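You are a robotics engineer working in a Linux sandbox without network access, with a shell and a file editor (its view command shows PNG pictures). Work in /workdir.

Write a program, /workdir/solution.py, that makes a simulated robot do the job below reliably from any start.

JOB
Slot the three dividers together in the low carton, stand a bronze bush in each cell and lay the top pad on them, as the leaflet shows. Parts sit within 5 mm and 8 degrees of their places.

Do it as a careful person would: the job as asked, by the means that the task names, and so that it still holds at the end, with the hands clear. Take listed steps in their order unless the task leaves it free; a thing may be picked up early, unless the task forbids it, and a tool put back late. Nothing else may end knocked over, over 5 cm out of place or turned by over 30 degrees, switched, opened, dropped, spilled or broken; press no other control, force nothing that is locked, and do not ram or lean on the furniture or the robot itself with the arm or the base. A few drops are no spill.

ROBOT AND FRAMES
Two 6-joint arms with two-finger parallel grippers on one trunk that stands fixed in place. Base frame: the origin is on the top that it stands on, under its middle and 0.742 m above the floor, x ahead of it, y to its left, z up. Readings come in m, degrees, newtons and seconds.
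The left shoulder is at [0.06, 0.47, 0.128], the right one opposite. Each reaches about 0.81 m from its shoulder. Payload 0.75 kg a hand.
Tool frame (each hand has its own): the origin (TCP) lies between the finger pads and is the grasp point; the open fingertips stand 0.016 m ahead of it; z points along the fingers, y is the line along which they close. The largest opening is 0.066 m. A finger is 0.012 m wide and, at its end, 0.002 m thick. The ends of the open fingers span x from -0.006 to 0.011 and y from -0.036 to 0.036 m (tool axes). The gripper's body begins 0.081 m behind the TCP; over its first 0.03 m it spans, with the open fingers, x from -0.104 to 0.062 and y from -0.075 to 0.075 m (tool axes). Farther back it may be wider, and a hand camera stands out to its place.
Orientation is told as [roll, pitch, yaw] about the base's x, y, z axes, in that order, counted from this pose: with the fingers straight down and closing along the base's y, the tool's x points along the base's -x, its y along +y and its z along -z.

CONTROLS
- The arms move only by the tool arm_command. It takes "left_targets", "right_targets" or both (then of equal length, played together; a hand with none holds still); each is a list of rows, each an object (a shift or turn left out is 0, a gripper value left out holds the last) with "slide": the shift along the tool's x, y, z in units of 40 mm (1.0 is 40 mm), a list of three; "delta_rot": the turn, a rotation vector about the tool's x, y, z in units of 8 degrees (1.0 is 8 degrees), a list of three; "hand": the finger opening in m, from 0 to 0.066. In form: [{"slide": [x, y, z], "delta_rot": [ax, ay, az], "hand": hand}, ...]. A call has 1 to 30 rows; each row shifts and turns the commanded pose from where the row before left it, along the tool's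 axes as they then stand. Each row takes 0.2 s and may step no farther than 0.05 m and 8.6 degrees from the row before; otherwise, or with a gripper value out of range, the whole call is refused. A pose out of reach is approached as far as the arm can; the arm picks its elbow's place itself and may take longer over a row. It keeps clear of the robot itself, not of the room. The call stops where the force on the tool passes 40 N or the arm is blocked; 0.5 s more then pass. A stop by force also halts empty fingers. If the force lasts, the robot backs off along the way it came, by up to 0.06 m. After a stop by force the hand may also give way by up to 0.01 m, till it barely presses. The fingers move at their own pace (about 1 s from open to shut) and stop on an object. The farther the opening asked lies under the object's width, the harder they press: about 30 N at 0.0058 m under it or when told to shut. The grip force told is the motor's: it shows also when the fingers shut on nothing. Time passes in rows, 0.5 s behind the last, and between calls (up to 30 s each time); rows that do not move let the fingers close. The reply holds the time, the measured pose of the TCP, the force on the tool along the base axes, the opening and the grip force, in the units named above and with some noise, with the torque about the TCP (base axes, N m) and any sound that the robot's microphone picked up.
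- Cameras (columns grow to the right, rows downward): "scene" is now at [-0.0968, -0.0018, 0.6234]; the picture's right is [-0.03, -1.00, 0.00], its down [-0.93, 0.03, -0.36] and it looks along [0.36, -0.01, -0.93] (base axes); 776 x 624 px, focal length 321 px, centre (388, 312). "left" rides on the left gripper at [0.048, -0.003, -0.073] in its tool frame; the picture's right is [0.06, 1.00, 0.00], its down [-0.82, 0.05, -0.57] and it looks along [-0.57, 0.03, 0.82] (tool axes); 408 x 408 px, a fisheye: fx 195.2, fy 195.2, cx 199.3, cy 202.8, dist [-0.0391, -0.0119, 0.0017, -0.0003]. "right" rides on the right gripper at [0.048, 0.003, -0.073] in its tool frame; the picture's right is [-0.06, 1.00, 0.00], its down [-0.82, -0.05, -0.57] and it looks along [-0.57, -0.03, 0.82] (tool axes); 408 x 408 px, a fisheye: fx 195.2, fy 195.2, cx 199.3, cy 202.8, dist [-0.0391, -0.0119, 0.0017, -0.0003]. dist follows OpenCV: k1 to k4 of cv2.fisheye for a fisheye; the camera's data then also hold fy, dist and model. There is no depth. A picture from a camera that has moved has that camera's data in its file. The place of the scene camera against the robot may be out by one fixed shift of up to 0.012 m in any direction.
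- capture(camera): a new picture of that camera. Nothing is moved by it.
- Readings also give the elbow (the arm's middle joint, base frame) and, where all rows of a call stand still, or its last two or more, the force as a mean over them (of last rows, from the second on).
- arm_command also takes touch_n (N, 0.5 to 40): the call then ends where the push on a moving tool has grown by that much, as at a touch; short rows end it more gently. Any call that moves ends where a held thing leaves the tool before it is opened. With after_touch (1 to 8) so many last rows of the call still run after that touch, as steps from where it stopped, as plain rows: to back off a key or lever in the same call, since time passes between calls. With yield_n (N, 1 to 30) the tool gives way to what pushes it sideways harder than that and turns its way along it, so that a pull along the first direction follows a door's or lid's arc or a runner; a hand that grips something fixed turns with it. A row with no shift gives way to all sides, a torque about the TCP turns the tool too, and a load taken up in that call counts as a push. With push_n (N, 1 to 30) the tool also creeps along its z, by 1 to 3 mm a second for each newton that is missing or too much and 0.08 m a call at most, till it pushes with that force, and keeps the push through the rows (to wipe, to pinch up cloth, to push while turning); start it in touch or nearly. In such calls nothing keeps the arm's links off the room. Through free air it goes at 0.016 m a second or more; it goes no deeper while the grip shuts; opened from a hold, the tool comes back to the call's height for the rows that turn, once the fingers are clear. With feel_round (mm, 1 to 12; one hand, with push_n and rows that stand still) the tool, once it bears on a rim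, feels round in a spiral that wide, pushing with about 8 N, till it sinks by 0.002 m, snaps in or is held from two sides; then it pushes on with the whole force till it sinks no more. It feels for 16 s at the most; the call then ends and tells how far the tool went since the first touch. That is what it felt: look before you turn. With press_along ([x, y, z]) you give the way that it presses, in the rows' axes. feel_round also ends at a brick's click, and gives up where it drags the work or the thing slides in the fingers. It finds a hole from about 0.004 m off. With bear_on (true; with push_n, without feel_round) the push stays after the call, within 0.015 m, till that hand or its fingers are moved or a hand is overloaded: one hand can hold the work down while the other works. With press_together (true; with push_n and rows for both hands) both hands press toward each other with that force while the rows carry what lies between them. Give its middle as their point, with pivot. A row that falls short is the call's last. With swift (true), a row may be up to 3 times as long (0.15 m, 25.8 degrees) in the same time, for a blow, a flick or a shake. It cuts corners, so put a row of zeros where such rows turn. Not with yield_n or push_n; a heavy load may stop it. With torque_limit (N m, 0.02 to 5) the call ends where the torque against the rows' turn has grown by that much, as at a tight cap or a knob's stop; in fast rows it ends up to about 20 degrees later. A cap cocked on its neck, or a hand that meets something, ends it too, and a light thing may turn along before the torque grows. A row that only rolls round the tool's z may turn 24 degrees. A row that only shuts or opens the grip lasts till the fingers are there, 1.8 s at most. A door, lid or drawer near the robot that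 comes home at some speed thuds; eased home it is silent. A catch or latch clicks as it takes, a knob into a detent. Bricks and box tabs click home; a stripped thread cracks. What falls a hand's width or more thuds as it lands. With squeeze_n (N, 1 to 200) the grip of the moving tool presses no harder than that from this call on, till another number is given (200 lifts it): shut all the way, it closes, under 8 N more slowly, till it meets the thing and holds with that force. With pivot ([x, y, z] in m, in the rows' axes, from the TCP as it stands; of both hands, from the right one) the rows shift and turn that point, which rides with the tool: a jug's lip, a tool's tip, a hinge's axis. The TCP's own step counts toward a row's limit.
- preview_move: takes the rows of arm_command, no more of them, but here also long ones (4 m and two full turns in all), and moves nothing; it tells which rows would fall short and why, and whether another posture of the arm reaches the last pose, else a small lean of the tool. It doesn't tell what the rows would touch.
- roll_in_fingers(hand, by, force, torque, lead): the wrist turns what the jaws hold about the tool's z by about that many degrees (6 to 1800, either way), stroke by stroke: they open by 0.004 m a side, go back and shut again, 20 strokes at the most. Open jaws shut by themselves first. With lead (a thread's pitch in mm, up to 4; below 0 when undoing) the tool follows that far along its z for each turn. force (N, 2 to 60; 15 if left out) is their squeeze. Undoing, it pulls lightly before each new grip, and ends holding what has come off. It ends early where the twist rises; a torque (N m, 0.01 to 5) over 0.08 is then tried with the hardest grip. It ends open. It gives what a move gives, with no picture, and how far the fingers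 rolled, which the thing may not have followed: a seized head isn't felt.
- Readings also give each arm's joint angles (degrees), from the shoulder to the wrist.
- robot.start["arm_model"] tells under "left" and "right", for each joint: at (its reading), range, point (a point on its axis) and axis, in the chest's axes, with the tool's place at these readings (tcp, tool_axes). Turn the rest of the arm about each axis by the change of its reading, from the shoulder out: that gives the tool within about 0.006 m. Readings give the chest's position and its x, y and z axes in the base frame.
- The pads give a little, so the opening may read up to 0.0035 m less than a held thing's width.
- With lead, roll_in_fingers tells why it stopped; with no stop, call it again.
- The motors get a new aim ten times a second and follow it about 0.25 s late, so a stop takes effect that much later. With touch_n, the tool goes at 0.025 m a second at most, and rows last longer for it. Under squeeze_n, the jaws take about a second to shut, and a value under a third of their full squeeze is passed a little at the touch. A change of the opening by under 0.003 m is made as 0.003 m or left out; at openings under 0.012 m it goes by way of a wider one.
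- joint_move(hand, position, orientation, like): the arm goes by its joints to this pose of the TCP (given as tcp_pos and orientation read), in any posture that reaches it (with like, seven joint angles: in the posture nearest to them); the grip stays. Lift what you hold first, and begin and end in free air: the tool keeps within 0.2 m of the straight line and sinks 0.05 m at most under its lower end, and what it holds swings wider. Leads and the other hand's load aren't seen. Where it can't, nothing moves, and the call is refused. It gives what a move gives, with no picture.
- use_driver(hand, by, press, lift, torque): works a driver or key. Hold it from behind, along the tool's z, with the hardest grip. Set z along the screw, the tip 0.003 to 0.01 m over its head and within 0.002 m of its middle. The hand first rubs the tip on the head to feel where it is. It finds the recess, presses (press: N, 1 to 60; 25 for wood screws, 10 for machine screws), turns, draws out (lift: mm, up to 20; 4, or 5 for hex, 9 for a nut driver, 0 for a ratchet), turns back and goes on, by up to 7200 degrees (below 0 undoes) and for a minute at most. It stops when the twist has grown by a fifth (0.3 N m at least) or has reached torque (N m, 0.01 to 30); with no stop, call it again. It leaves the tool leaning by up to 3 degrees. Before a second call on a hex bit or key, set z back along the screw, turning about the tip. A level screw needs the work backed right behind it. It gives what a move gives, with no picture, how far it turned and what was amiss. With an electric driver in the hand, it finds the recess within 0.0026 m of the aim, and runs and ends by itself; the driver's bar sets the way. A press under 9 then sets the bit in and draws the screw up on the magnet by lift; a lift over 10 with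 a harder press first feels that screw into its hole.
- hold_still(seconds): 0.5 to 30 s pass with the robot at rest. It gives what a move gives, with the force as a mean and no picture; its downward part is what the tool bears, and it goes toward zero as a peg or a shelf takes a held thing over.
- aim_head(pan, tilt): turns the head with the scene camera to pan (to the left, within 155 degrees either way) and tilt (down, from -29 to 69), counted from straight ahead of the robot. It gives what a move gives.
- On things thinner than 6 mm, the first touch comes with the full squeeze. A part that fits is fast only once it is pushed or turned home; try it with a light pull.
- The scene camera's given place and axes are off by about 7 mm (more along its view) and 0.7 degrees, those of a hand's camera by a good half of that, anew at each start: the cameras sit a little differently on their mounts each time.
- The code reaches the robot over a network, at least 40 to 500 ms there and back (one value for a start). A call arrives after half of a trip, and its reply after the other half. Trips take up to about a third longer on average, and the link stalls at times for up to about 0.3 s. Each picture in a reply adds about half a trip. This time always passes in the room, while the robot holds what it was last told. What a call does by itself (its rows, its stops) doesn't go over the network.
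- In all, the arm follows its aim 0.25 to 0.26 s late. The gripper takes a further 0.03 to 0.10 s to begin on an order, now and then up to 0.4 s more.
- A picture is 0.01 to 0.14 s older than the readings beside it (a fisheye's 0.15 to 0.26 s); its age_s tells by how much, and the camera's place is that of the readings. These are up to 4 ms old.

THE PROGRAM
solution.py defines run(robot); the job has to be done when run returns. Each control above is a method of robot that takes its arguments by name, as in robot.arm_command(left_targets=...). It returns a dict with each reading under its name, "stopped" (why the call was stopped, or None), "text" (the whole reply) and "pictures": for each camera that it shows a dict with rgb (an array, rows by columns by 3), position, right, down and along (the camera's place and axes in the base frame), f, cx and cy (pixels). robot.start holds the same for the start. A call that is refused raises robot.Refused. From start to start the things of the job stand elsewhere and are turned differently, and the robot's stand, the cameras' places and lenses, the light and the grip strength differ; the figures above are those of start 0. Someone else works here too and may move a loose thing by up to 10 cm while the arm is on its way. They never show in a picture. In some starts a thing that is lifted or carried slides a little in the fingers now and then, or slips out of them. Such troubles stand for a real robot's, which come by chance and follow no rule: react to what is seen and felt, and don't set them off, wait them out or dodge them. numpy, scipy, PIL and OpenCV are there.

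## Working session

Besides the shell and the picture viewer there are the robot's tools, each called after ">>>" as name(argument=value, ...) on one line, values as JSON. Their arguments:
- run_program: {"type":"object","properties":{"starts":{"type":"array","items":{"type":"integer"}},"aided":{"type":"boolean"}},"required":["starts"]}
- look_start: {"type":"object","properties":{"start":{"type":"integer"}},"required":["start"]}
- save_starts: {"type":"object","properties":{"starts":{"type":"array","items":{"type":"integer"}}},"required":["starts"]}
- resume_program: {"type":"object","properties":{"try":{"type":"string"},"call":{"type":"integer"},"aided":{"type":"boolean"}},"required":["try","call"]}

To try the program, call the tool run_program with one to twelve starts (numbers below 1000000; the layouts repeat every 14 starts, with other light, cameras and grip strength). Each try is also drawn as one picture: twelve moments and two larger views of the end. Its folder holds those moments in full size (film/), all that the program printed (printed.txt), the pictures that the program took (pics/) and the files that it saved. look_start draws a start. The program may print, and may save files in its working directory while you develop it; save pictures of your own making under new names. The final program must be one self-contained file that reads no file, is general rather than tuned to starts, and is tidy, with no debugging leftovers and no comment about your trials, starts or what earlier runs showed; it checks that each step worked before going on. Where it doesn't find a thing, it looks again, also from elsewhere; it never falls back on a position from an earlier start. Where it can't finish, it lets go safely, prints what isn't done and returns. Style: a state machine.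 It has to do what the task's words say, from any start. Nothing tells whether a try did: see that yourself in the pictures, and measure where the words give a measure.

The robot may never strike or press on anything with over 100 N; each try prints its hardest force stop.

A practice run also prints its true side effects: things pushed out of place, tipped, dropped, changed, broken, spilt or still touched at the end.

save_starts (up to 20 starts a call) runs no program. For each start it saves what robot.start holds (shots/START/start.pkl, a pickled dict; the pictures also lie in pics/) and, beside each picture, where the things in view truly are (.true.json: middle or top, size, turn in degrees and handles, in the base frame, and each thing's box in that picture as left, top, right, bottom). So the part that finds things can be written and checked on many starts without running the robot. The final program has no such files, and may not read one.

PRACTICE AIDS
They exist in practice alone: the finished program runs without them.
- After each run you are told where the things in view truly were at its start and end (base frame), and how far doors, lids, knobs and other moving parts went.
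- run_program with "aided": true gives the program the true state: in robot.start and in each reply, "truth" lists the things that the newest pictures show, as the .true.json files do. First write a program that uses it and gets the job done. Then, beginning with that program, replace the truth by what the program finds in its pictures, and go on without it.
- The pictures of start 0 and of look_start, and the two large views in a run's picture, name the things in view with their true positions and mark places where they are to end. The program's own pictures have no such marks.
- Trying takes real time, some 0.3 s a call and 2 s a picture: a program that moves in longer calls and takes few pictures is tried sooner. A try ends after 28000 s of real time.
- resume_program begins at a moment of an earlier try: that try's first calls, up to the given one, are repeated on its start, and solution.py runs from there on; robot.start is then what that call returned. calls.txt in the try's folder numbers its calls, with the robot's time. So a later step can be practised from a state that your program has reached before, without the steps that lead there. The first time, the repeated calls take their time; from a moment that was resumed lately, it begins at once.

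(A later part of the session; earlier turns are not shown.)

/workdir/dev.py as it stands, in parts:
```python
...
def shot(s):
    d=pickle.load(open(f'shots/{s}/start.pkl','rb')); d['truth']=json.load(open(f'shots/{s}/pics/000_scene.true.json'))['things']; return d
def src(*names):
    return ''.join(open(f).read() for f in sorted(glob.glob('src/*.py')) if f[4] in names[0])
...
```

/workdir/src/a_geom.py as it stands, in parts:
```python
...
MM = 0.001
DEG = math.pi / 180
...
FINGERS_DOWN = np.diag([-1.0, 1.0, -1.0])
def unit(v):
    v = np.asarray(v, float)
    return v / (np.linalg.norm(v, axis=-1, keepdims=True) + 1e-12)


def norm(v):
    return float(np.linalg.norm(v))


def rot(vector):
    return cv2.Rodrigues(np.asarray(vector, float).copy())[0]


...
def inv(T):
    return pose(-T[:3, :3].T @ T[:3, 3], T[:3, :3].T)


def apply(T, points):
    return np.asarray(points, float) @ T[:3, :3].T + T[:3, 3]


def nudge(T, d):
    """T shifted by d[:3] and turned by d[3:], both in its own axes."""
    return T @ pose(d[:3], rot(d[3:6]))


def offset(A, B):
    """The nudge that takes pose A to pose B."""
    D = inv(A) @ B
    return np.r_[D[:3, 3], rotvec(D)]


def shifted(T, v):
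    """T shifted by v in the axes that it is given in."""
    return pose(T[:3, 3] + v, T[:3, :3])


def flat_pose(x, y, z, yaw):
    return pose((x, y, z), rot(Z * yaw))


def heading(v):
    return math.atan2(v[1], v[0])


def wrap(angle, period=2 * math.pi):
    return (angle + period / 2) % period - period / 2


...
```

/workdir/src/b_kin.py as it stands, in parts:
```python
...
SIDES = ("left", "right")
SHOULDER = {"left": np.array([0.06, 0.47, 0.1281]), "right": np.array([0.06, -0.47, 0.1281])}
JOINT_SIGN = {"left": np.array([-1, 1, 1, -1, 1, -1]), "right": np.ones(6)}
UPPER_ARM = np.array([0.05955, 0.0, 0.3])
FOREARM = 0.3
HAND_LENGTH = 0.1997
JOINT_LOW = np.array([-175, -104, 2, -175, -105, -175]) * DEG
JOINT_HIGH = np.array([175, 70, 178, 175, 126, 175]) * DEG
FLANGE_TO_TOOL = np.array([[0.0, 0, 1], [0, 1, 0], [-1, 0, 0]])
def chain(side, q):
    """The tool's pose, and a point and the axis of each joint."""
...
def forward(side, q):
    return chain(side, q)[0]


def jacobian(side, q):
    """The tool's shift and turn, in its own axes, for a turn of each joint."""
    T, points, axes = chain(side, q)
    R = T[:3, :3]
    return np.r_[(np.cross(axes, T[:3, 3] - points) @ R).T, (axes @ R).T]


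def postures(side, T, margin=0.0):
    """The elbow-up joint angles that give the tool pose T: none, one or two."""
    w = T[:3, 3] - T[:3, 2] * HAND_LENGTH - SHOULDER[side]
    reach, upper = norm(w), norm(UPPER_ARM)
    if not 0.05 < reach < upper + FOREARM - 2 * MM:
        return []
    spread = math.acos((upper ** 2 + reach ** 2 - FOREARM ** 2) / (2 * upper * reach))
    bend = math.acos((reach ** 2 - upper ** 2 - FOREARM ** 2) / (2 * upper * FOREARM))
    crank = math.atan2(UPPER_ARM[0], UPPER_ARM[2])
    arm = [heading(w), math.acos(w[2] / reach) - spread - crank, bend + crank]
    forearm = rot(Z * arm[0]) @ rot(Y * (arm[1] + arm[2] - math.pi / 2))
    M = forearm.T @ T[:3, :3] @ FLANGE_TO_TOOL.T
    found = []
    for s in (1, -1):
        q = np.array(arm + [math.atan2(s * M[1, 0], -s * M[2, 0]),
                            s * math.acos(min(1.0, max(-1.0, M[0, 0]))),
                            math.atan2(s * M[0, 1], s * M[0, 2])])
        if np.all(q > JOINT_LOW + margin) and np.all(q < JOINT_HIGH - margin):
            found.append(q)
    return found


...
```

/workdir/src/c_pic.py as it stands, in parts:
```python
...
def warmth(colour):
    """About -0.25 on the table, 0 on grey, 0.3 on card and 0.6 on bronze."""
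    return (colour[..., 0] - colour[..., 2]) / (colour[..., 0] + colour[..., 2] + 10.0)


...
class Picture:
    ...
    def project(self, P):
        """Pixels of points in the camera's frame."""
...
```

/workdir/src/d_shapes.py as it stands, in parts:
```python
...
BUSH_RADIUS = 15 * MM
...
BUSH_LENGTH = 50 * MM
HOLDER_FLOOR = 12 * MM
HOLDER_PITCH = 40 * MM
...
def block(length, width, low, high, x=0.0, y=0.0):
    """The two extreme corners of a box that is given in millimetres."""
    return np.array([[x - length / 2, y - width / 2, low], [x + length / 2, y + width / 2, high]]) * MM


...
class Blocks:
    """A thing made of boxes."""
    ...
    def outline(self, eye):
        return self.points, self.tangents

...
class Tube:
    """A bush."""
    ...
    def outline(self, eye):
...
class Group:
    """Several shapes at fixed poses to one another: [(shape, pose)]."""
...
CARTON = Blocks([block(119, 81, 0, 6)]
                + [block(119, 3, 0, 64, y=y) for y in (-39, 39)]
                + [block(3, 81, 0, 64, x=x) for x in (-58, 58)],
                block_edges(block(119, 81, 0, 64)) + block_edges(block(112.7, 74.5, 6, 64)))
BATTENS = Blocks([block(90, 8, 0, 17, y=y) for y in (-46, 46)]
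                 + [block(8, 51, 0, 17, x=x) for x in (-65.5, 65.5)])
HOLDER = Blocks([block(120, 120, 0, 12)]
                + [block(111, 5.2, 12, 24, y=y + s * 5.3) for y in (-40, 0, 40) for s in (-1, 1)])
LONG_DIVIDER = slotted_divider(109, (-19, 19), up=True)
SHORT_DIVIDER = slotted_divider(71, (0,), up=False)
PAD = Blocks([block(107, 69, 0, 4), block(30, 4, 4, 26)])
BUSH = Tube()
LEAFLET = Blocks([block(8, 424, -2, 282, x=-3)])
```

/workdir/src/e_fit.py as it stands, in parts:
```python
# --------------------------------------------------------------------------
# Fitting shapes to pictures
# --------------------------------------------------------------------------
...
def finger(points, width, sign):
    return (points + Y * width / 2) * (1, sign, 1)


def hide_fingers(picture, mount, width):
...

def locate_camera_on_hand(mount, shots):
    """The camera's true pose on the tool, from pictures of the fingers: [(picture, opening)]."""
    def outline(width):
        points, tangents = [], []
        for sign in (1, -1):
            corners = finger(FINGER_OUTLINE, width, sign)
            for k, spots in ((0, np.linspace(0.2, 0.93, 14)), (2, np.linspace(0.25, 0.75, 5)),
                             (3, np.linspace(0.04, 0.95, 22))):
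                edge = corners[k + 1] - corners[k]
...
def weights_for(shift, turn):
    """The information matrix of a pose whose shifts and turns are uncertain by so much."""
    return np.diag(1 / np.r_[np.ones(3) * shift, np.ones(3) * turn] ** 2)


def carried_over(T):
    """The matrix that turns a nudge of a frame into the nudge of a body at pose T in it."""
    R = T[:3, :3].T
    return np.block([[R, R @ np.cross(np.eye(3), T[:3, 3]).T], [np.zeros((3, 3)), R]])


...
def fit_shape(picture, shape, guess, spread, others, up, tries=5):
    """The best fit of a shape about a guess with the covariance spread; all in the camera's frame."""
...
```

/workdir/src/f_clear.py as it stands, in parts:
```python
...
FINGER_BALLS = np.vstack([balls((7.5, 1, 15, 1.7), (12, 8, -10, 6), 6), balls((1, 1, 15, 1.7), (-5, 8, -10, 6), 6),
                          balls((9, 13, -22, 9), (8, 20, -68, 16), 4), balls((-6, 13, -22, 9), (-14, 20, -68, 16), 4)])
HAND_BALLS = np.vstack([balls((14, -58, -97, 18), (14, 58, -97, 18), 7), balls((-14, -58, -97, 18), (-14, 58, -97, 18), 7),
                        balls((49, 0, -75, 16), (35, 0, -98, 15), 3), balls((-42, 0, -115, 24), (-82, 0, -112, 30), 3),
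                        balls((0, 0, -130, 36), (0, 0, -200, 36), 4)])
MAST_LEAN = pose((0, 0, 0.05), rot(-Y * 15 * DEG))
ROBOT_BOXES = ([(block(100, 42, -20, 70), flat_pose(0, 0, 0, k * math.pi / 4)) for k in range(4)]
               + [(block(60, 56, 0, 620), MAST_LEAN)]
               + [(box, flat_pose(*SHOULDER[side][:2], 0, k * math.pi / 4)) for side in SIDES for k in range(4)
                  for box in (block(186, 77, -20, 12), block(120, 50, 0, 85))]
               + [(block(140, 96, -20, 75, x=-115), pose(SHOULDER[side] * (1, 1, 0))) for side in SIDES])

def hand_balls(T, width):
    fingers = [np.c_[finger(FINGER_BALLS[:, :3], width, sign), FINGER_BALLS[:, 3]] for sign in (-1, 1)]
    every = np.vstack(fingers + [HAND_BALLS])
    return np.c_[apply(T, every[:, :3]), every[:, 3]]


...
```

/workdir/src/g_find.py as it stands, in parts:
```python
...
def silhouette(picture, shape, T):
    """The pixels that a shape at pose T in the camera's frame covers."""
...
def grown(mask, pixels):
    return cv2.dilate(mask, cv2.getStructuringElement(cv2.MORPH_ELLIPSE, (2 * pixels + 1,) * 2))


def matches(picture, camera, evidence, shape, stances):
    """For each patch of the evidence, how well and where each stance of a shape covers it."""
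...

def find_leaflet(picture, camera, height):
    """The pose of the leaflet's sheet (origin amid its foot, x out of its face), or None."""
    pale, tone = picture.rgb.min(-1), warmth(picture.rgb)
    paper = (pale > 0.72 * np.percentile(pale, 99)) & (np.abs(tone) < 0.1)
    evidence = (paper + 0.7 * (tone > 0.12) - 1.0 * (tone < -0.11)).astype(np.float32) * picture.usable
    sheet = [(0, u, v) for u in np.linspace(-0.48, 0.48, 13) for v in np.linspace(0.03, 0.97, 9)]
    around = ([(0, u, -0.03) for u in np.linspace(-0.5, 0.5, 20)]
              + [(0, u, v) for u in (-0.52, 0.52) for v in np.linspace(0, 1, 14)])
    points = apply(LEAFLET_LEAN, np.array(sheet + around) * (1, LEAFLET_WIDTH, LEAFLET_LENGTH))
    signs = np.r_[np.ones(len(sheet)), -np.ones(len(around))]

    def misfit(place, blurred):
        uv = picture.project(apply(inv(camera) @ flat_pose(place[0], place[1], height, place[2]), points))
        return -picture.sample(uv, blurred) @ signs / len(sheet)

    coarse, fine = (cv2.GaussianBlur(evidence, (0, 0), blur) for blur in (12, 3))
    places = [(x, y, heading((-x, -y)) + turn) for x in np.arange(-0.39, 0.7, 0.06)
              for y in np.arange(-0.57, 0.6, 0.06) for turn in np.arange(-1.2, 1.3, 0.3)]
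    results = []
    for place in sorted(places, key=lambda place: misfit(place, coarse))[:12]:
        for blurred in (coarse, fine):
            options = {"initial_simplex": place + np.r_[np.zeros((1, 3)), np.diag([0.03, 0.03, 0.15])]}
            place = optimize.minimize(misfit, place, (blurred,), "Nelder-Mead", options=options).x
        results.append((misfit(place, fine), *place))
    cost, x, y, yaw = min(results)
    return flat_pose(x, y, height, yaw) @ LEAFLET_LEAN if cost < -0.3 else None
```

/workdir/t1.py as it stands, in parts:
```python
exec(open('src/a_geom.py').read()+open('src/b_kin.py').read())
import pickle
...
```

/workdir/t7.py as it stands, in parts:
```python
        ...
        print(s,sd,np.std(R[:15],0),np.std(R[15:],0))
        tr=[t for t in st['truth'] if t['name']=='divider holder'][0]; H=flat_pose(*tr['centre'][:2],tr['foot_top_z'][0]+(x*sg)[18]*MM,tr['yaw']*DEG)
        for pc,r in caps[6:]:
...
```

View /workdir/v/m.png

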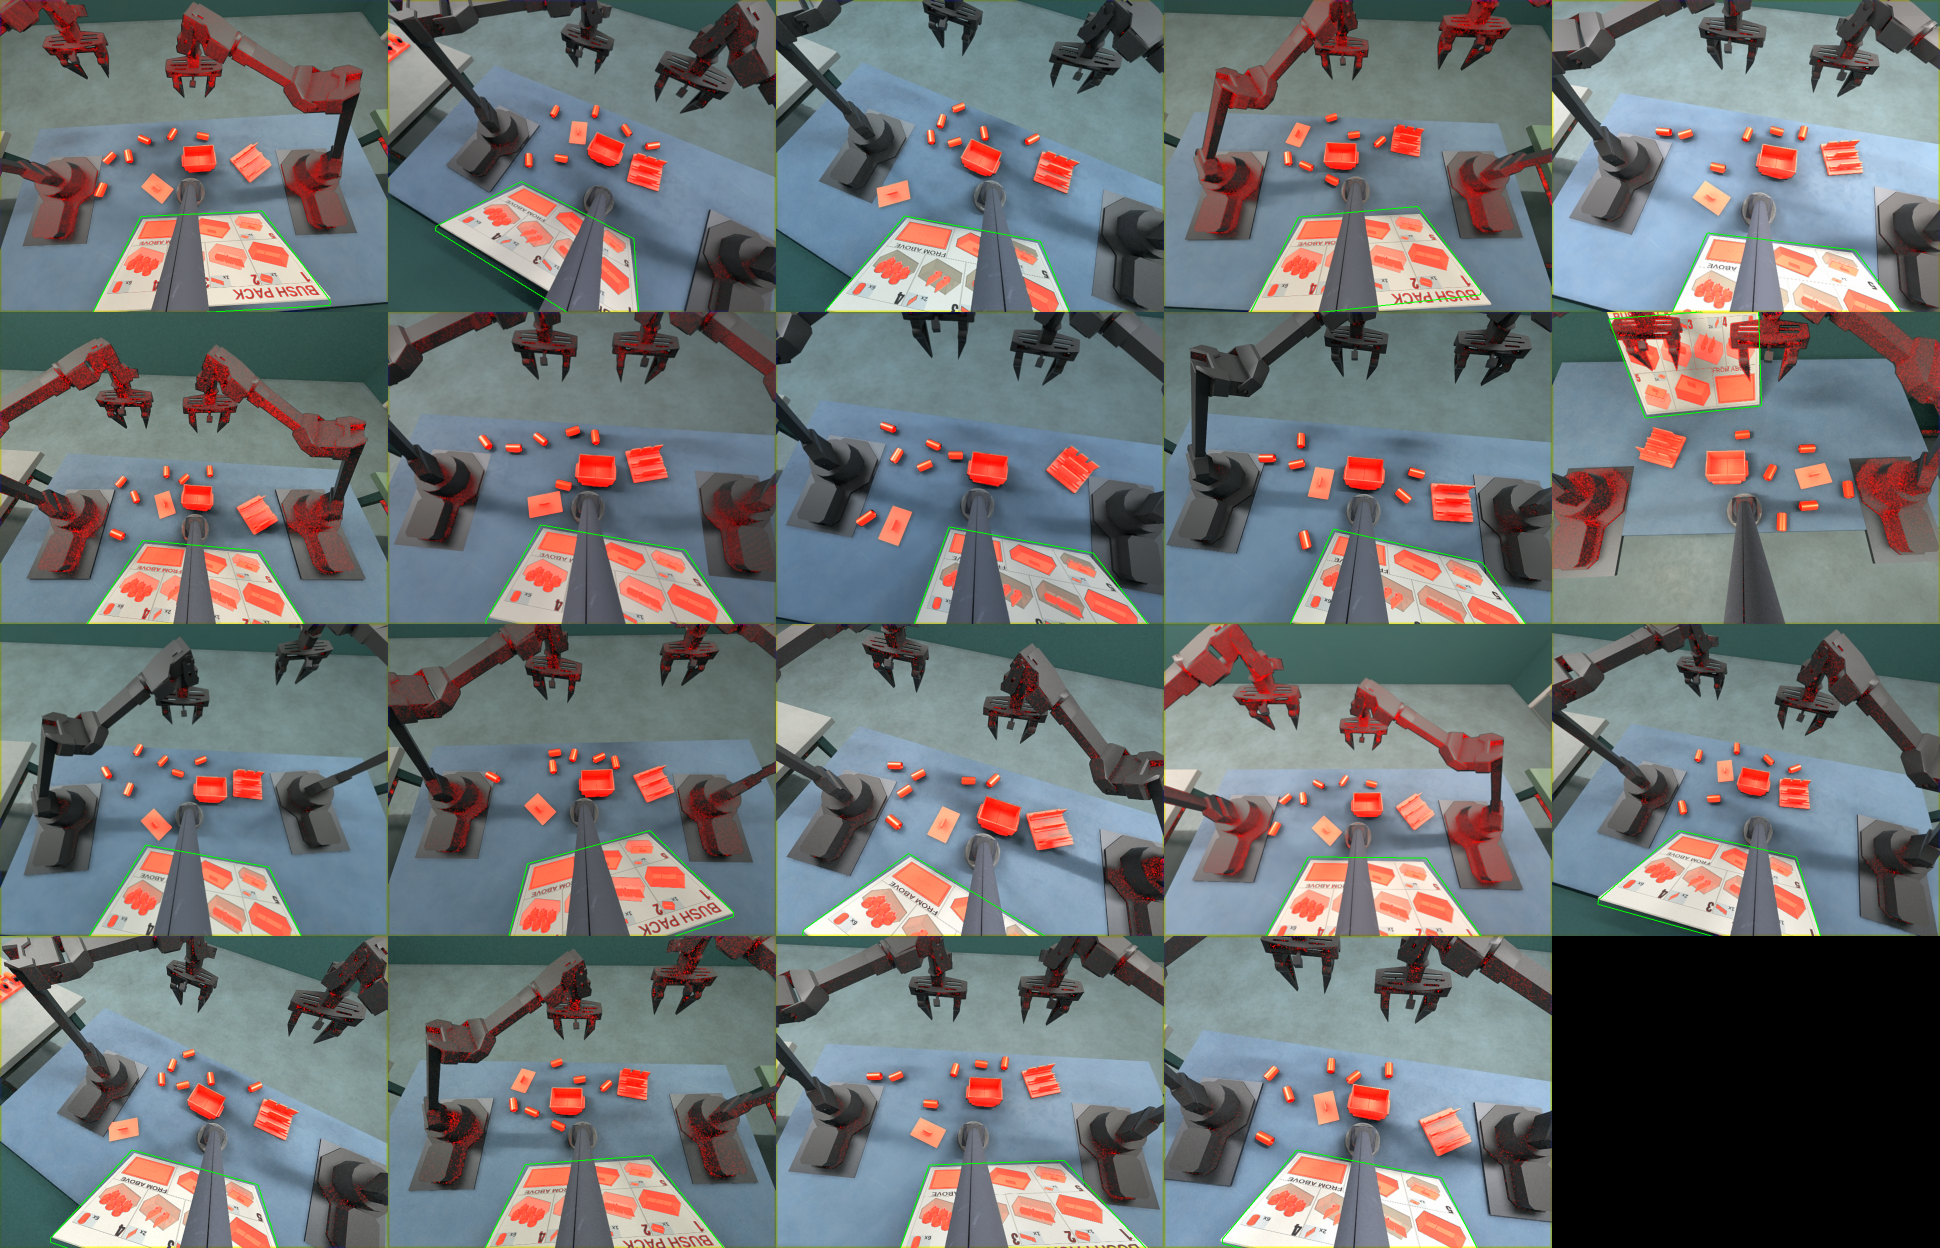

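```bash
cd /workdir && ls src && tail -5 src/d_shapes.py && sed -n 1,15p src/g_find.py
```

```text
a_geom.py
b_kin.py
c_pic.py
d_shapes.py
e_fit.py
f_clear.py
g_find.py
x_cal.py
x_pos.py
x_simple.py
z_dev.py
SHORT_DIVIDER = slotted_divider(71, (0,), up=False)
PAD = Blocks([block(107, 69, 0, 4), block(30, 4, 4, 26)])
BUSH = Tube()

LEAFLET = Blocks([block(8, 424, -2, 282, x=-3)])


# --------------------------------------------------------------------------
# Searching a picture for things on the table
# --------------------------------------------------------------------------

WORK_AREA = np.array([[-0.3, -0.56], [0.5, 0.56]])
LEAFLET_WIDTH, LEAFLET_LENGTH = 0.42, 0.28
LEAFLET_LEAN = pose((0, 0, 0.03), rot(-Y * 35 * DEG))


def on_level(picture, camera, uv, height):
    """Where the rays of pixels meet a level plane."""
    rays = picture.rays(uv) @ camera[:3, :3].T
    return camera[:3, 3] + rays * (height - camera[2, 3]) / np.minimum(rays[..., 2:], -0.05)
```

```bash
cd /workdir && cp src/b_kin.py old_b_kin.py && python3 - <<'E'
s=open('src/b_kin.py').read()
a=s.index('def postures')
s=s[:a]+'''def weight_torques(side, q):
    """The torque that the arm's own weight puts on each joint."""
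    T, points, axes = chain(side, q)
    torques = np.zeros(6)
    for centre, mass, joints in ((0.35 * points[1] + 0.65 * points[2], 0.8, 2),
                                 ((points[2] + points[3]) / 2, 0.75, 3), (apply(T, (-0.012, 0, -0.11)), 0.8, 6)):
        torques[:joints] += (np.cross(centre - points[:joints], -9.8 * mass * Z) * axes[:joints]).sum(1)
    return torques


def posture(side, T):
    """The joint angles for the tool pose T, or None.  At full stretch the tool may lean a little."""
    for _ in range(40):
        w = T[:3, 3] - T[:3, 2] * HAND_LENGTH - SHOULDER[side]
        if not STRETCH < norm(w) < STRETCH + 0.03:
            break
        T = pose(T[:3, 3], rot(unit(np.cross(T[:3, 2], w)) * 0.2 * DEG) @ T[:3, :3])
    reach, upper = norm(w), norm(UPPER_ARM)
    if not 0.05 < reach <= STRETCH:
        return None
    spread = math.acos((upper ** 2 + reach ** 2 - FOREARM ** 2) / (2 * upper * reach))
    bend = math.acos((reach ** 2 - upper ** 2 - FOREARM ** 2) / (2 * upper * FOREARM))
    crank = math.atan2(UPPER_ARM[0], UPPER_ARM[2])
    arm = [heading(w), math.acos(w[2] / reach) - spread - crank, bend + crank]
    forearm = rot(Z * arm[0]) @ rot(Y * (arm[1] + arm[2] - math.pi / 2))
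    M = forearm.T @ T[:3, :3] @ FLANGE_TO_TOOL.T
    q = np.array(arm + [math.atan2(M[1, 0], -M[2, 0]), math.acos(np.clip(M[0, 0], -1, 1)),
                        math.atan2(M[0, 1], M[0, 2])])
    return q if joint_room(q) > 0 else None


def joint_room(q):
    """How far the nearest joint is from the end of its range."""
    return min(np.min(q - JOINT_LOW), np.min(JOINT_HIGH - q))
'''
s=s.replace("HAND_LENGTH = 0.1997\n","HAND_LENGTH = 0.1997\nSTRETCH = 0.601\n").replace("[-175, -104, 2, -175, -105, -175]","[-173, -102, 2, -173, 8, -173]").replace("[175, 70, 178, 175, 126, 175]","[173, 69, 177, 173, 125, 173]")
open('src/b_kin.py','w').write(s)
s=open('src/d_shapes.py').read()
s=s.replace("BUSH = Tube()\n\nLEAFLET = Blocks([block(8, 424, -2, 282, x=-3)])","BUSH = Tube()\nLEAFLET = Blocks([block(8, 424, -2, 282, x=-3)])\nLEAFLET_AND_STAND = block(130, 430, -40, 290, x=-62)")
open('src/d_shapes.py','w').write(s)
s=open('src/f_clear.py').read()
s=s.replace("MAST_LEAN = pose((0, 0, 0.05), rot(-Y * 15 * DEG))\n","").replace("[(block(60, 56, 0, 620), MAST_LEAN)]","[(block(60, 66, 0, 620), pose(0.05 * Z, rot(-Y * lean * DEG))) for lean in (20, 32)]")
a=s.index('def hand_balls')
s=s[:a]+'''def carried(T, spheres):
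    return np.c_[apply(T, spheres[:, :3]), spheres[:, 3]]


def finger_balls(width):
    return np.vstack([np.c_[finger(FINGER_BALLS[:, :3], width, sign), FINGER_BALLS[:, 3]] for sign in (-1, 1)])


def link_balls(side, q):
    """Eight balls along the upper arm and eight along the forearm."""
    shoulder, elbow, wrist = chain(side, q)[1][1:4]
    return np.r_[np.linspace(np.r_[shoulder, 0.055], np.r_[elbow, 0.04], 8),
                 np.linspace(np.r_[elbow, 0.05], np.r_[wrist, 0.028], 8)]


def box_gap(spheres, corners, poses):
    local = (spheres[None, :, :3] - poses[:, None, :3, 3]) @ poses[:, :3, :3]
    beyond = np.maximum(corners[:, None, 0] - local, local - corners[:, None, 1])
    distance = np.linalg.norm(np.maximum(beyond, 0), axis=-1) + np.minimum(beyond.max(-1), 0)
    return (distance - spheres[:, 3]).min()


def ball_gap(a, b):
    return (np.linalg.norm(a[:, None, :3] - b[:, :3], axis=-1) - a[:, None, 3] - b[:, 3]).min()


class Room:
    """What one arm has to keep clear of: boxes [(corners, pose)], the other arm, and itself."""

    def __init__(self, arm, boxes, other_arm, load):
        self.arm, self.other_arm, self.load = arm, other_arm, load
        self.corners, self.poses = (np.array(column) for column in zip(*boxes))

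    def gap(self, q, width, loaded=False):
        """The least gap at these joint angles; all but the fingers count as larger than they are."""
        T, links = self.arm.pose_at(q), link_balls(self.arm.side, q)
        body, fingers = carried(T, HAND_BALLS), carried(T, finger_balls(width))
        moving = np.r_[fingers, np.r_[body, links[3:]] + (0, 0, 0, 5 * MM)]
        if loaded:
            moving = np.r_[moving, carried(T, self.load)]
        return min(box_gap(moving, self.corners, self.poses), ball_gap(moving, self.other_arm) - 0.02,
                   ball_gap(np.r_[fingers, body[:-4]], links[:-1]))

    def route(self, start, goal, width):
        """Joint angles along a free way from start to goal, arched no higher than need be; or None."""
        least = min(15 * MM, self.gap(start, width, True) - 3 * MM, self.gap(goal, width, True) - 3 * MM)
        for arch, steepness in ((0, 1), (0.1, 3), (0.25, 3), (0.5, 3), (0.5, 8), (0.8, 4), (1, 12)):
            t = np.linspace(0, 1, 200)[:, None]
            line = start + t * (goal - start)
            line += arch * np.minimum(1, steepness * np.minimum(t, 1 - t)) * (RAISED - line) * (0, 1, 1, 0, 1, 0)
            way = np.r_[0, np.cumsum(np.abs(np.diff(line, axis=0) / JOINT_PACE).max(1))]
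            stops = np.interp(eased(math.ceil(1.4 * way[-1]) + 1) * way[-1], way, np.arange(len(way)))
            path = line[np.rint(stops).astype(int)]
            if all(self.gap(q, width, True) >= least for q in path):
                return list(path)
        return None


def eased(count):
    """Fractions of a way that start and end gently."""
    return (1 - np.cos(np.arange(1, count + 1) * math.pi / count)) / 2
'''
s=s.replace("\n\n\ndef carried(T","\nRAISED = np.array([0, -21, 107, 0, 94, 0]) * DEG\nJOINT_PACE = np.array([4, 4, 5, 6, 6, 7]) * DEG\n\n\ndef carried(T")
open('src/f_clear.py','w').write(s)
E
cat > src/h_frames.py <<'E'


# --------------------------------------------------------------------------
# What is believed: frames whose errors share one Kalman filter
# --------------------------------------------------------------------------


def doubt(shift, turn):
    """Six standard deviations from shifts in millimetres and turns in degrees (one or three each)."""
    return np.r_[np.ones(3) * shift * MM, np.ones(3) * turn * DEG]


class Filter:
    def __init__(self):
        self.frames, self.P = [], np.zeros((0, 0))

    def enrol(self, frame, deviations):
        slot = slice(len(self.P), len(self.P) + len(deviations))
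        self.frames.append(frame)
        self.P = np.pad(self.P, (0, len(deviations)))
        self.P[slot, slot] = np.diag(np.square(deviations))
        return slot

    def fade(self, slot, keep, covariance):
        self.P[slot] *= keep
        self.P[:, slot] *= keep
        self.P[slot, slot] += covariance

    def correct(self, H, spread, shift, information):
        """Takes in that a pose with the slope H and the covariance spread was found shifted."""
        prior = np.linalg.inv(spread)
        gain = self.P @ H.T @ prior
        self.P -= gain @ (spread - np.linalg.inv(prior + information)) @ gain.T
        self.P = (self.P + self.P.T) / 2
        for frame in self.frames:
            frame.absorb(gain[frame.slot] @ shift)


class Frame:
    """A roughly known pose in a parent frame, or in the base frame."""

    def __init__(self, errors, deviations, parent=None, local=None):
        self.errors, self.slot = errors, errors.enrol(self, deviations)
        self.parent, self.local = parent, np.eye(4) if local is None else local

    @property
    def pose(self):
        return self.parent.pose @ self.local if self.parent else self.local

    def slope(self):
        """How the pose is nudged by each of the filter's errors."""
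        J = carried_over(self.local) @ self.parent.slope() if self.parent else np.zeros((6, len(self.errors.P)))
        J[:, self.slot] = np.eye(6)
        return J

    def absorb(self, change):
        self.local = nudge(self.local, change)


class Thing(Frame):
    """A thing of the job.  Its parent is what bears it, and None while it is lost."""

    def __init__(self, errors, name, shape):
        super().__init__(errors, np.zeros(6))
        self.name, self.shape = name, shape

    def play(self, deviations):
        """The covariance of such shifts and turns in the parent's axes; a held thing turns about the grip."""
        A = carried_over(self.local if isinstance(self.parent, Arm) else pose(rotation=self.local[:3, :3]))
        return A * np.square(deviations) @ A.T

    def put(self, parent, local, deviations):
        self.parent, self.local = parent, local
        self.errors.fade(self.slot, 0, self.play(deviations))

    def loosen(self, deviations):
        self.errors.fade(self.slot, 1, self.play(deviations))
E
cat > src/i_arm.py <<'E'


# --------------------------------------------------------------------------
# An arm: where it truly is, and how to bring it somewhere despite soft, sticking joints
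# --------------------------------------------------------------------------

FULLY_OPEN = 0.066
ZEROS, SAG, BASE, TOOL, STRAY = slice(0, 6), 6, slice(7, 13), slice(13, 19), slice(19, 25)
STRAY_DOUBT = doubt(0.45, (0.22, 0.22, 0.12))
ARM_DOUBT = np.r_[np.array([1.0, 1.3, 1.3, 2.5, 2.5, 2.5]) * DEG, 0.15 * DEG,
                  doubt((8, 6, 4), (0.3, 0.3, 0.01)), doubt((0.4, 0.4, 0.8), 0.3), STRAY_DOUBT]
STICKING = np.array([0.23, 0.58, 0.4, 0.15, 0.12, 0.28]) * DEG
DROOP = np.array([0, 0.14, 0.17, 0.5, 0.5, 0]) * DEG


class Hindered(Exception):
    """A step could not be done as planned."""


class Arm(Frame):
    def __init__(self, errors, side, call, start):
        super().__init__(errors, ARM_DOUBT)
        self.side, self.call = side, call
        self.faults = np.zeros(len(ARM_DOUBT))
        self.faults[SAG], self.faults[TOOL][2] = -0.3 * DEG, -3.4 * MM
        self.home = RAISED + np.eye(6)[0] * JOINT_SIGN[side] * 12 * DEG
        self.q, self.width = self.home, FULLY_OPEN
        self.read(start)
        self.aim, self.trim, self.aim_known = forward(side, self.q), np.zeros(6), False
        mount = inv(self.aim) @ Picture(start["pictures"][side]).told_pose
        self.camera = Frame(errors, np.zeros(6), self, mount)

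    def read(self, reply):
        q = np.delete(reply[f"{self.side}_joint angles"], 2) * DEG * JOINT_SIGN[self.side]
        turn = Rotation.from_euler("xyz", reply[f"{self.side}_orientation"], degrees=True).as_matrix()
        told = pose(reply[f"{self.side}_tcp_pos"], turn @ FINGERS_DOWN)
        J, W = jacobian(self.side, q), weights_for(0.1 * MM, 0.05 * DEG)
        q += np.linalg.solve(J.T @ W @ J + np.eye(6) / (0.08 * DEG) ** 2,
                             J.T @ W @ offset(forward(self.side, q), told))
        keep = math.exp(-norm(q - self.q) / (50 * DEG))
        self.faults[STRAY] *= keep
        self.errors.fade(slice(self.slot.stop - 6, self.slot.stop), keep, np.diag(STRAY_DOUBT ** 2) * (1 - keep ** 2))
        self.q, self.width = q, reply[f"{self.side}_grip_width"]

    def _true_joints(self, q):
        return q + self.faults[ZEROS] + np.eye(6)[2] * self.faults[SAG] * weight_torques(self.side, q)

    def pose_at(self, q):
        shoulder = pose(SHOULDER[self.side])
        T = nudge(forward(self.side, self._true_joints(q)), self.faults[TOOL] + self.faults[STRAY])
        return nudge(shoulder, self.faults[BASE]) @ inv(shoulder) @ T

    @property
    def pose(self):
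        return self.pose_at(self.q)

    def slope(self):
        joints = jacobian(self.side, self._true_joints(self.q))
        J = np.zeros((6, len(self.errors.P)))
        J[:, self.slot] = np.c_[joints, joints[:, 2] * weight_torques(self.side, self.q)[2],
                                carried_over(shifted(self.pose, -SHOULDER[self.side])), np.eye(6), np.eye(6)]
        return J

    def absorb(self, change):
        self.faults += change

    def balls(self):
        return np.r_[carried(self.pose, np.r_[finger_balls(self.width), HAND_BALLS]), link_balls(self.side, self.q)]

    def joints_for(self, T):
        """The joint readings at which the tool truly has the pose T, or None."""
        shoulder = pose(SHOULDER[self.side])
        tool = nudge(np.eye(4), self.faults[TOOL] + self.faults[STRAY])
        true = posture(self.side, shoulder @ inv(nudge(shoulder, self.faults[BASE])) @ T @ inv(tool))
        if true is None:
            return None
        q = true
        for _ in range(2):
            q = q + true - self._true_joints(q)
        return q if joint_room(q) > 0 else None

    def _send(self, rows, **options):
        for first in range(0, len(rows), 30):
            reply = self.call("arm_command", **{f"{self.side}_targets": rows[first:first + 30]}, **options)
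            if reply["stopped"]:
                self.aim, self.aim_known = forward(self.side, self._lifted(self.q)), False
                raise Hindered(f"the {self.side} arm was stopped: {reply['stopped']}")

    def _lifted(self, q):
        return q - DROOP * weight_torques(self.side, q)

    def follow(self, path, free=True):
        """Goes through joint angles, each joint led by what it takes to move it."""
        rows, anchor, sense = [], self.q, np.zeros(6)
        self.trim *= math.exp(-norm(path[-1] - self.q) / (40 * DEG))
        for q in path:
            anchor = np.clip(anchor, q - 0.15 * DEG, q + 0.15 * DEG)
            sense = (q - anchor) / (0.15 * DEG)
            aim = forward(self.side, self._lifted(q) + self.trim + STICKING * sense)
            whole = offset(self.aim, aim)
            for left in range(max(1, math.ceil(norm(whole[:3]) / 0.045), math.ceil(norm(whole[3:]) / (8 * DEG))), 0, -1):
                step = offset(self.aim, aim) / left
                rows.append({"slide": (step[:3] / 0.04).tolist(), "delta_rot": (step[3:] / (8 * DEG)).tolist()})
                self.aim = nudge(self.aim, step)
        self._send(rows)
        if free:
            self.trim += 0.4 * np.abs(sense) * np.clip(path[-1] - self.q, -0.5 * DEG, 0.5 * DEG)
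            self.trim = np.clip(self.trim, -0.8 * DEG, 0.8 * DEG)

    def glide(self, T, pace=10 * MM, free=True):
        """Goes straight to the tool pose T, by about so much a row."""
        start = self.pose
        whole = offset(start, T)
        count = max(1, math.ceil(norm(whole[:3]) / pace), math.ceil(norm(whole[3:]) / (4 * DEG)))
        path = [self.joints_for(nudge(start, whole * part)) for part in eased(count)]
        if any(q is None for q in path):
            raise Hindered(f"the {self.side} arm cannot reach there")
        self.follow(path, free)

    def miss(self, T, point):
        """How far a point of the tool is from where it is at the pose T."""
        return apply(self.pose, point) - apply(T, point)

    def settle(self, T, point=(0, 0, 0), sideways=1.2 * MM, height=1.5 * MM, turn=1.2 * DEG):
        """Corrects the pose until a point of the tool is close enough to its place."""
        for attempt in range(9):
            miss, ease = self.miss(T, point), 1 + 0.12 * attempt
            if (norm(miss[:2]) < sideways * ease and abs(miss[2]) < height * ease
                    and norm(offset(self.pose, T)[3:]) < turn * ease ** 2):
                return True
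            self.glide(T, 5 * MM)
        return False

    def grip(self, width, **options):
        self._send([{"hand": float(width)}] + [{"slide": [0, 0, 0]}] * 3, **options)

    def renew_aim(self):
        """Makes the commanded pose known again; the hand has to be in free air."""
        q = self._lifted(self.q)
        T = forward(self.side, q)
        turn = Rotation.from_matrix(T[:3, :3] @ FINGERS_DOWN).as_euler("xyz", degrees=True)
        self.call("joint_move", hand=self.side, position=T[:3, 3].tolist(), orientation=turn.tolist(),
                  like=np.insert(q * JOINT_SIGN[self.side] / DEG, 2, 0).tolist())
        self.aim, self.trim, self.aim_known = T, np.zeros(6), True
E
cat > src/j_bench.py <<'E'


# --------------------------------------------------------------------------
# The bench: the robot, the things, and looking at them
# --------------------------------------------------------------------------

ON_ITS_SIDE = pose(BUSH_RADIUS * Z, rot(-Y * math.pi / 2))
ON_END = pose(BUSH_LENGTH / 2 * Z)
GROOVES = [pose((0, k * HOLDER_PITCH, HOLDER_FLOOR)) for k in (-1, 0, 1)]
JUST_FOUND = doubt((5, 5, 0.15), (0.1, 0.1, 6))
IN_GROOVE = doubt((1.5, 0.4, 0.3), (1.0, 0.2, 0.4))
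STILL = np.zeros(6)


def turned(stance, period, step):
    return [flat_pose(0, 0, 0, yaw * DEG) @ stance for yaw in range(0, period, step)]


class View:
    """A picture, the camera that took it, and how exactly that camera can place a thing."""

    def __init__(self, picture, camera, noise):
        self.picture, self.camera, self.noise = picture, camera, noise


class Bench:
    def __init__(self, robot):
        self.robot, self.errors = robot, Filter()
        self.arms = [Arm(self.errors, side, self.call, robot.start) for side in SIDES]
        self.head = Frame(self.errors, np.zeros(6))
        self.scene_camera = Frame(self.errors, doubt((8, 8, 10), 0.7), self.head)
        self.table = Frame(self.errors, doubt((0, 0, 7), 0))
        self.carton = Thing(self.errors, "carton", CARTON)
        self.holder = Thing(self.errors, "divider holder", HOLDER)
        self.long_divider = Thing(self.errors, "long divider", LONG_DIVIDER)
        self.short_dividers = [Thing(self.errors, "short divider", SHORT_DIVIDER) for _ in range(2)]
        self.bushes = [Thing(self.errors, "bush", BUSH) for _ in range(6)]
        self.pad = Thing(self.errors, "top pad", PAD)
        self.dividers = [self.long_divider] + self.short_dividers
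        self.things = [self.carton, self.holder, self.pad] + self.dividers + self.bushes
        self.leaflet = None

    def call(self, name, **arguments):
        try:
            reply = getattr(self.robot, name)(**arguments)
        except self.robot.Refused as refusal:
            raise Hindered(f"{name} was refused: {refusal}") from None
        for arm in self.arms:
            if f"{arm.side}_tcp_pos" in reply:
                arm.read(reply)
        return reply

    def other(self, arm):
        return self.arms[self.arms[0] is arm]

    def borne_by(self, parent):
        return [thing for thing in self.things if thing.parent is parent]

    def located(self):
        """The things whose places are known."""
        lost = self.borne_by(None)
        return [thing for thing in self.things if thing not in lost and thing.parent not in lost]

    def bodies(self, without=()):
        """[(shape, pose)] of all that is located."""
        bodies = [(thing.shape, thing.pose) for thing in self.located() if thing not in without]
        return bodies + ([(BATTENS, self.carton.pose)] if self.carton.parent else [])

    # ---- Moving about

    def room(self, arm, without=()):
        held = self.borne_by(arm)
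        boxes = [(box, T) for shape, T in self.bodies(held + list(without)) for box in shape.boxes]
        boxes += ROBOT_BOXES + [(block(3000, 3000, -500, 0), self.table.pose)]
        if self.leaflet is not None:
            boxes.append((LEAFLET_AND_STAND, self.leaflet))
        load = [np.r_[point, 1 * MM] for thing in held for point in apply(thing.local, thing.shape.outline(X)[0][::6])]
        return Room(arm, boxes, self.other(arm).balls(), np.reshape(load, (-1, 4)))

    def travel(self, arm, q):
        if q is None:
            raise Hindered(f"the {arm.side} arm cannot reach there")
        if np.abs(q - arm.q).max() < 1.5 * DEG:
            return
        path = self.room(arm).route(arm.q, q, arm.width)
        if path is None:
            raise Hindered(f"the {arm.side} arm has no free way")
        arm.follow(path)

    def park(self, arm):
        self.travel(arm, arm.home)
        if not arm.aim_known:
            arm.renew_aim()

    # ---- Looking

    def look(self, arm=None):
        """A view from an arm's camera or from the head, with the robot's own parts masked."""
        picture = Picture(self.call("capture", camera=arm.side if arm else "scene")["pictures"][arm.side if arm else "scene"])
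        if arm:
            hide_fingers(picture, arm.camera.local, arm.width)
            view = View(picture, arm.camera, doubt(0.15, 0.12))
        else:
            self.head.local = picture.told_pose
            view = View(picture, self.scene_camera, doubt(1.2, 0.7))
        for each in self.arms:
            if each is not arm:
                hide_balls(picture, carried(inv(view.camera.pose), each.balls()))
        return view

    def fit(self, view, thing, play=STILL, whole=False):
        """Fits a thing that may have moved by play; whole takes in what it bears."""
        camera = view.camera.pose
        borne = self.borne_by(thing) if whole else []
        shape = Group([(thing.shape, np.eye(4))] + [(each.shape, each.local) for each in borne])
        guess = inv(camera) @ thing.pose
        others = [(body, inv(camera) @ T) for body, T in self.bodies([thing] + borne)]
        others = [(body, T) for body, T in others if in_line(guess[:3, 3], T[:3, 3])]
        H = thing.slope() - carried_over(guess) @ view.camera.slope()
        spread = H @ self.errors.P @ H.T + thing.play(play) + np.diag(view.noise ** 2)
        fit = fit_shape(view.picture, shape, guess, spread, others, camera[2, :3])
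        return fit, H, spread, offset(guess, fit.pose)

    def measure(self, view, thing, play=STILL, whole=False, support=0.55):
        """Corrects the beliefs by a view of a thing, and tells whether the thing was seen."""
        fit, H, spread, shift = self.fit(view, thing, play, whole)
        if fit.support < support or shift @ np.linalg.solve(spread, shift) > 40:
            return False
        thing.loosen(play)
        self.errors.correct(H, spread, shift, fit.information)
        return True

    def take_stock(self, view):
        """Notes what has left its place on the table, and searches the view for all that is lost."""
        for thing in self.borne_by(self.table):
            fit, _, _, shift = self.fit(view, thing, JUST_FOUND / 3, whole=True)
            if fit.count > 8 and (fit.support < 0.45 or norm(shift[:3]) > 5 * MM or norm(shift[3:]) > 6 * DEG):
                thing.parent = None
        for thing in self.borne_by(None):
            self.search(view, thing)

    def search(self, view, thing):
        """Searches the table in a view for a lost thing, and tells whether it was found."""
        picture, camera = view.picture, inv(self.table.pose) @ view.camera.pose
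        evidence = np.clip((warmth(picture.rgb) - 0.06) / 0.1, 0, 1) * picture.usable
        for shape, T in self.bodies() + ([] if self.leaflet is None else [(LEAFLET, self.leaflet)]):
            evidence[grown(silhouette(picture, shape, inv(view.camera.pose) @ T), 2) > 0] = 0
        parts = [(thing.shape, np.eye(4))] + [(each.shape, each.local) for each in self.borne_by(thing)]
        shape = Group(parts + [(BATTENS, np.eye(4))] * (thing is self.carton))
        candidates = []
        for stances in STANCES[thing.shape]:
            for cover, T in distinct(matches(picture, camera, evidence, shape, stances), 4):
                thing.put(self.table, T, JUST_FOUND)
                fit = self.fit(view, thing, whole=True)[0]
                candidates.append((cover + fit.support, T))
        merit, T = max(candidates, key=lambda candidate: candidate[0], default=(0, None))
        if merit > 1.15:
            thing.put(self.table, T, JUST_FOUND * (2, 2, 1, 1, 1, 1))
            if self.measure(view, thing, whole=True, support=0.45):
                return True
        thing.parent = None
        return False


STANCES = {CARTON: [turned(np.eye(4), 180, 6)], HOLDER: [turned(np.eye(4), 360, 6)],
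           PAD: [turned(np.eye(4), 180, 6)], BUSH: [turned(ON_ITS_SIDE, 180, 10), [ON_END]],
           LONG_DIVIDER: [], SHORT_DIVIDER: []}
E
python3 - <<'E'
s=open('/workdir/src/g_find.py').read()
s=s.replace('''def find_leaflet''','''def distinct(found, count):
    """The best few of the matches that differ from one another."""
    chosen = []
    for cover, T in found:
        if len(chosen) == count or cover < max(0.4, found[0][0] - 0.15):
            break
        if all(norm(offset(T, U)[:3]) > 15 * MM or norm(offset(T, U)[3:]) > 25 * DEG for _, U in chosen):
            chosen.append((cover, T))
    return chosen


def find_leaflet''')
open('/workdir/src/g_find.py','w').write(s)
s=open('/workdir/src/e_fit.py').read()
s=s.replace('''def locate_camera_on_hand''','''def hide_balls(picture, spheres):
    for sphere in spheres[unit(spheres[:, :3])[:, 2] > 0.3]:
        radius = picture.focal[0] * sphere[3] / (sphere[2] if picture.dist is None else norm(sphere[:3]))
        cv2.circle(picture.usable, np.rint(picture.project(sphere[:3])).astype(int).tolist(), int(radius) + 2, 0, -1)


def in_line(a, b):
    """Whether things at these two places in a camera's frame may overlap in its picture."""
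    return norm(unit(a) - unit(b)) < 0.09 / norm(a) + 0.09 / norm(b)


def locate_camera_on_hand''')
open('/workdir/src/e_fit.py','w').write(s)
E
cat > t16.py <<'E'
from dev import *
import time,sys
exec(src('abcdefghij').replace("        if merit > 1.15:","        print('   ',thing.name,[round(float(c[0]),2) for c in candidates],end='')\n        if merit > 1.15:"))
class R:
    Refused=KeyError
    def __init__(s,d): s.start=d
    def capture(s,camera): return s.start
for s in map(int,sys.argv[1:]):
    d=shot(s); t=time.time(); b=Bench(R(d)); v=b.look(); b.leaflet=find_leaflet(v.picture,v.camera.pose,0)
    for t_,g in zip(b.dividers,GROOVES): t_.put(b.holder,g,IN_GROOVE)
    b.take_stock(v); print('\n',s,'time',round(time.time()-t,1),end=' ')
    for th in b.things:
        if th not in b.located(): print('LOST',th.name,end=' '); continue
        tr=min([x for x in d['truth'] if th.name in x['name']],key=lambda x:norm(x['centre'][:2]-th.pose[:2,3]))
        yaw=heading(th.pose[:3,2])+math.pi/2 if th.shape is BUSH else heading(th.pose[:3,0])
        print(((th.pose[:2,3]-tr['centre'][:2])/MM).round().astype(int),round(wrap(yaw-tr['yaw']*DEG,math.pi)/DEG),'UP' if th.shape is BUSH and th.pose[2,2]>.5 else '',end=' ')
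    print()
E
python3 t16.py 0 1 3 8 > v/a.txt & python3 t16.py 6 9 10 12; wait; cat v/a.txt
```

```text
    carton [1.67]    divider holder [1.64, 1.52, 1.19, 1.21]    top pad [1.83]    bush [1.46, 1.67, 1.52, 1.6, 1.36, 1.13]    bush [1.46, 1.52, 1.6, 1.61, 1.35, 1.13]    bush [1.46, 1.53, 1.61, 1.54, 1.36]    bush [1.47, 1.55, 1.52, 1.37]    bush [1.47, 1.54, 1.37]    bush [1.47, 0.72]
 6 time 14.0 [ 5 -2] 0  [ 8 -3] 1  [ 4 -3] 0  [ 8 -3] 1  [ 8 -3] 1  [ 8 -4] 1  [ 6 -2] 1  [ 8 -2] -1  [8 0] 0  [6 0] 1  [6 1] -2  [9 0] 1  
    carton [1.63, 1.08]    divider holder [1.65, 1.56, 1.23, 1.23]    top pad [1.81, 1.79]    bush [1.52, 1.76, 1.59, 1.55, 0.96, 0.83, 0.81]    bush [1.52, 1.59, 1.55, 1.56, 0.95, 0.83, 0.75]    bush [1.52, 1.55, 1.56, 1.53, 0.95, 0.74]    bush [1.52, 1.56, 1.56, 0.96, 0.75]    bush [1.52, 1.56, 0.94, 0.74]    bush [1.52, 0.74]
 9 time 16.7 [-1  1] 0  [-2  0] -1  [-1  1] -1  [-2  0] -1  [-2  0] -1  [-3  0] -1  [-1  0] -1  [0 3] 0  [3 3] -6  [2 3] -1  [3 3] 0  [0 0] 5  
    carton [1.81]    divider holder [1.76, 1.62, 1.22, 1.22]    top pad [1.85]    bush [1.84, 1.69, 1.68, 1.67, 1.1, 0.92, 0.87]    bush [1.69, 1.68, 1.67, 1.67, 1.1, 0.92, 0.87]    bush [1.69, 1.68, 1.68, 1.65, 1.1, 0.92, 0.87]    bush [1.69, 1.69, 1.65, 1.61, 1.11, 0.88]    bush [1.66, 1.61, 1.08]    bush [1.62, 0.69]
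 10 time 15.2 [-3  2] 0  [-3  4] 1  [-2  2] 1  [-3  4] 1  [-3  4] 1  [-3  4] 1  [-2  3] 1  [1 0] -16  [-1 -1] 2  [-1  0] 2  [-1  2] 0  [0 2] 8  
    carton [1.68, 1.11]    divider holder [1.68, 1.62, 1.24, 1.25]    top pad [1.86]    bush [1.69, 1.67, 1.66, 1.7, 1.39, 1.16, 1.19]    bush [1.69, 1.67, 1.67, 1.67, 1.38, 1.16, 1.2]    bush [1.67, 1.66, 1.66, 1.62, 1.38, 1.14]    bush [1.67, 1.67, 1.62, 1.61, 1.38, 1.14]    bush [1.67, 1.62, 1.62, 1.13]    bush [1.63, 1.62, 1.13]
 12 time 15.2 [11 -1] 1  [16 -3] 1  [ 6 -3] 1  [16 -2] 1  [16 -3] 1  [16 -4] 1  [13  3] 18  [11  1] 3  [16  0] 2  [7 3] 0  [15  0] 1  [13  3] 1  
    carton [1.66, 1.17]    divider holder [1.73, 1.68, 1.25, 1.25]    top pad [1.8]    bush [1.82, 1.82, 1.71, 1.77, 0.98, 0.92, 0.83, 0.87]    bush [1.82, 1.71, 1.77, 1.7, 0.97, 0.92, 0.84, 0.78]    bush [1.72, 1.77, 1.7, 1.65, 0.98, 0.92, 0.84, 0.78]    bush [1.71, 1.7, 1.65, 0.98, 0.92, 0.83]    bush [1.71, 1.65, 0.92, 0.83]    bush [1.66, 0.92]
 0 time 14.2 [-4 10] 0  [-2  9] 1  [-5 10] 1  [-2  9] 1  [-2  9] 1  [-2  8] 1  [-7 12] 2  [-4 14] 0  [ 0 10] -1  [-4 13] 1  [-1 12] 0  [-2 13] 2  
    carton [1.58, 1.42]    divider holder [1.62, 1.46, 1.24, 1.23]    top pad [1.8]    bush [1.52, 1.59, 1.57, 1.59, 1.38]    bush [1.55, 1.61, 1.58, 1.59, 1.38]    bush [1.56, 1.58, 1.59, 1.52, 1.39]    bush [1.56, 1.58, 1.52, 1.34, 0.85, 0.82, 0.69]    bush [1.56, 1.53, 1.34, 1.49, 0.82, 0.84]    bush [1.53, 1.48, 0.81]
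 1 time 15.9 [-5 17] 0  [-5 16] -1  [-2 18] -1  [-6 15] -1  [-5 16] -1  [-6 16] -1  [-2 24] -2  [ 3 24] -2  [ 1 19] -1  [-1 15] -1  [-2 20] -3  [-3 15] 1  
    carton [1.74]    divider holder [1.75, 1.56, 1.29, 1.27]    top pad [1.78]    bush [1.77, 1.81, 1.63, 1.72, 1.08, 1.0, 0.94]    bush [1.77, 1.63, 1.72, 1.69, 1.07, 0.99, 0.96]    bush [1.63, 1.71, 1.69, 1.67, 1.07, 1.0, 0.95]    bush [1.63, 1.7, 1.68, 1.07, 0.98]    bush [1.63, 1.67, 0.99]    bush [1.63, 0.99]
 3 time 14.0 [-2 10] 1  [-1  7] 0  [ 0 14] 0  [-2  7] 0  [-1  7] 0  [-1  7] 0  [ 3 13] -7  [1 9] -2  [-1  7] -1  [-2 13] 2  [ 0 15] -2  [-2 11] -1  
    carton [1.58, 1.2]    divider holder [1.72, 1.5, 1.15, 1.15]    top pad [1.81, 1.68]    bush [1.7, 1.6, 1.6, 1.57, 0.79, 0.75, 0.77, 0.73]    bush [1.61, 1.6, 1.58, 1.55, 0.79, 0.75, 0.77, 0.73]    bush [1.6, 1.61, 1.55, 1.53, 0.79, 0.77, 0.73]    bush [1.58, 1.55, 1.46, 0.79, 0.78, 0.73]    bush [1.55, 1.46, 1.38, 0.79, 0.77]    bush [1.47, 0.79]
 8 time 14.2 [-3  1] 0  [-1  0] 0  [-4  1] 1  [-2  0] 0  [-1  0] 0  [-2  0] 0  [-2  3] 0  [-4  4] 0  [-1  6] -2  [-1  2] 12  [0 4] 1  [0 7] 2  
```

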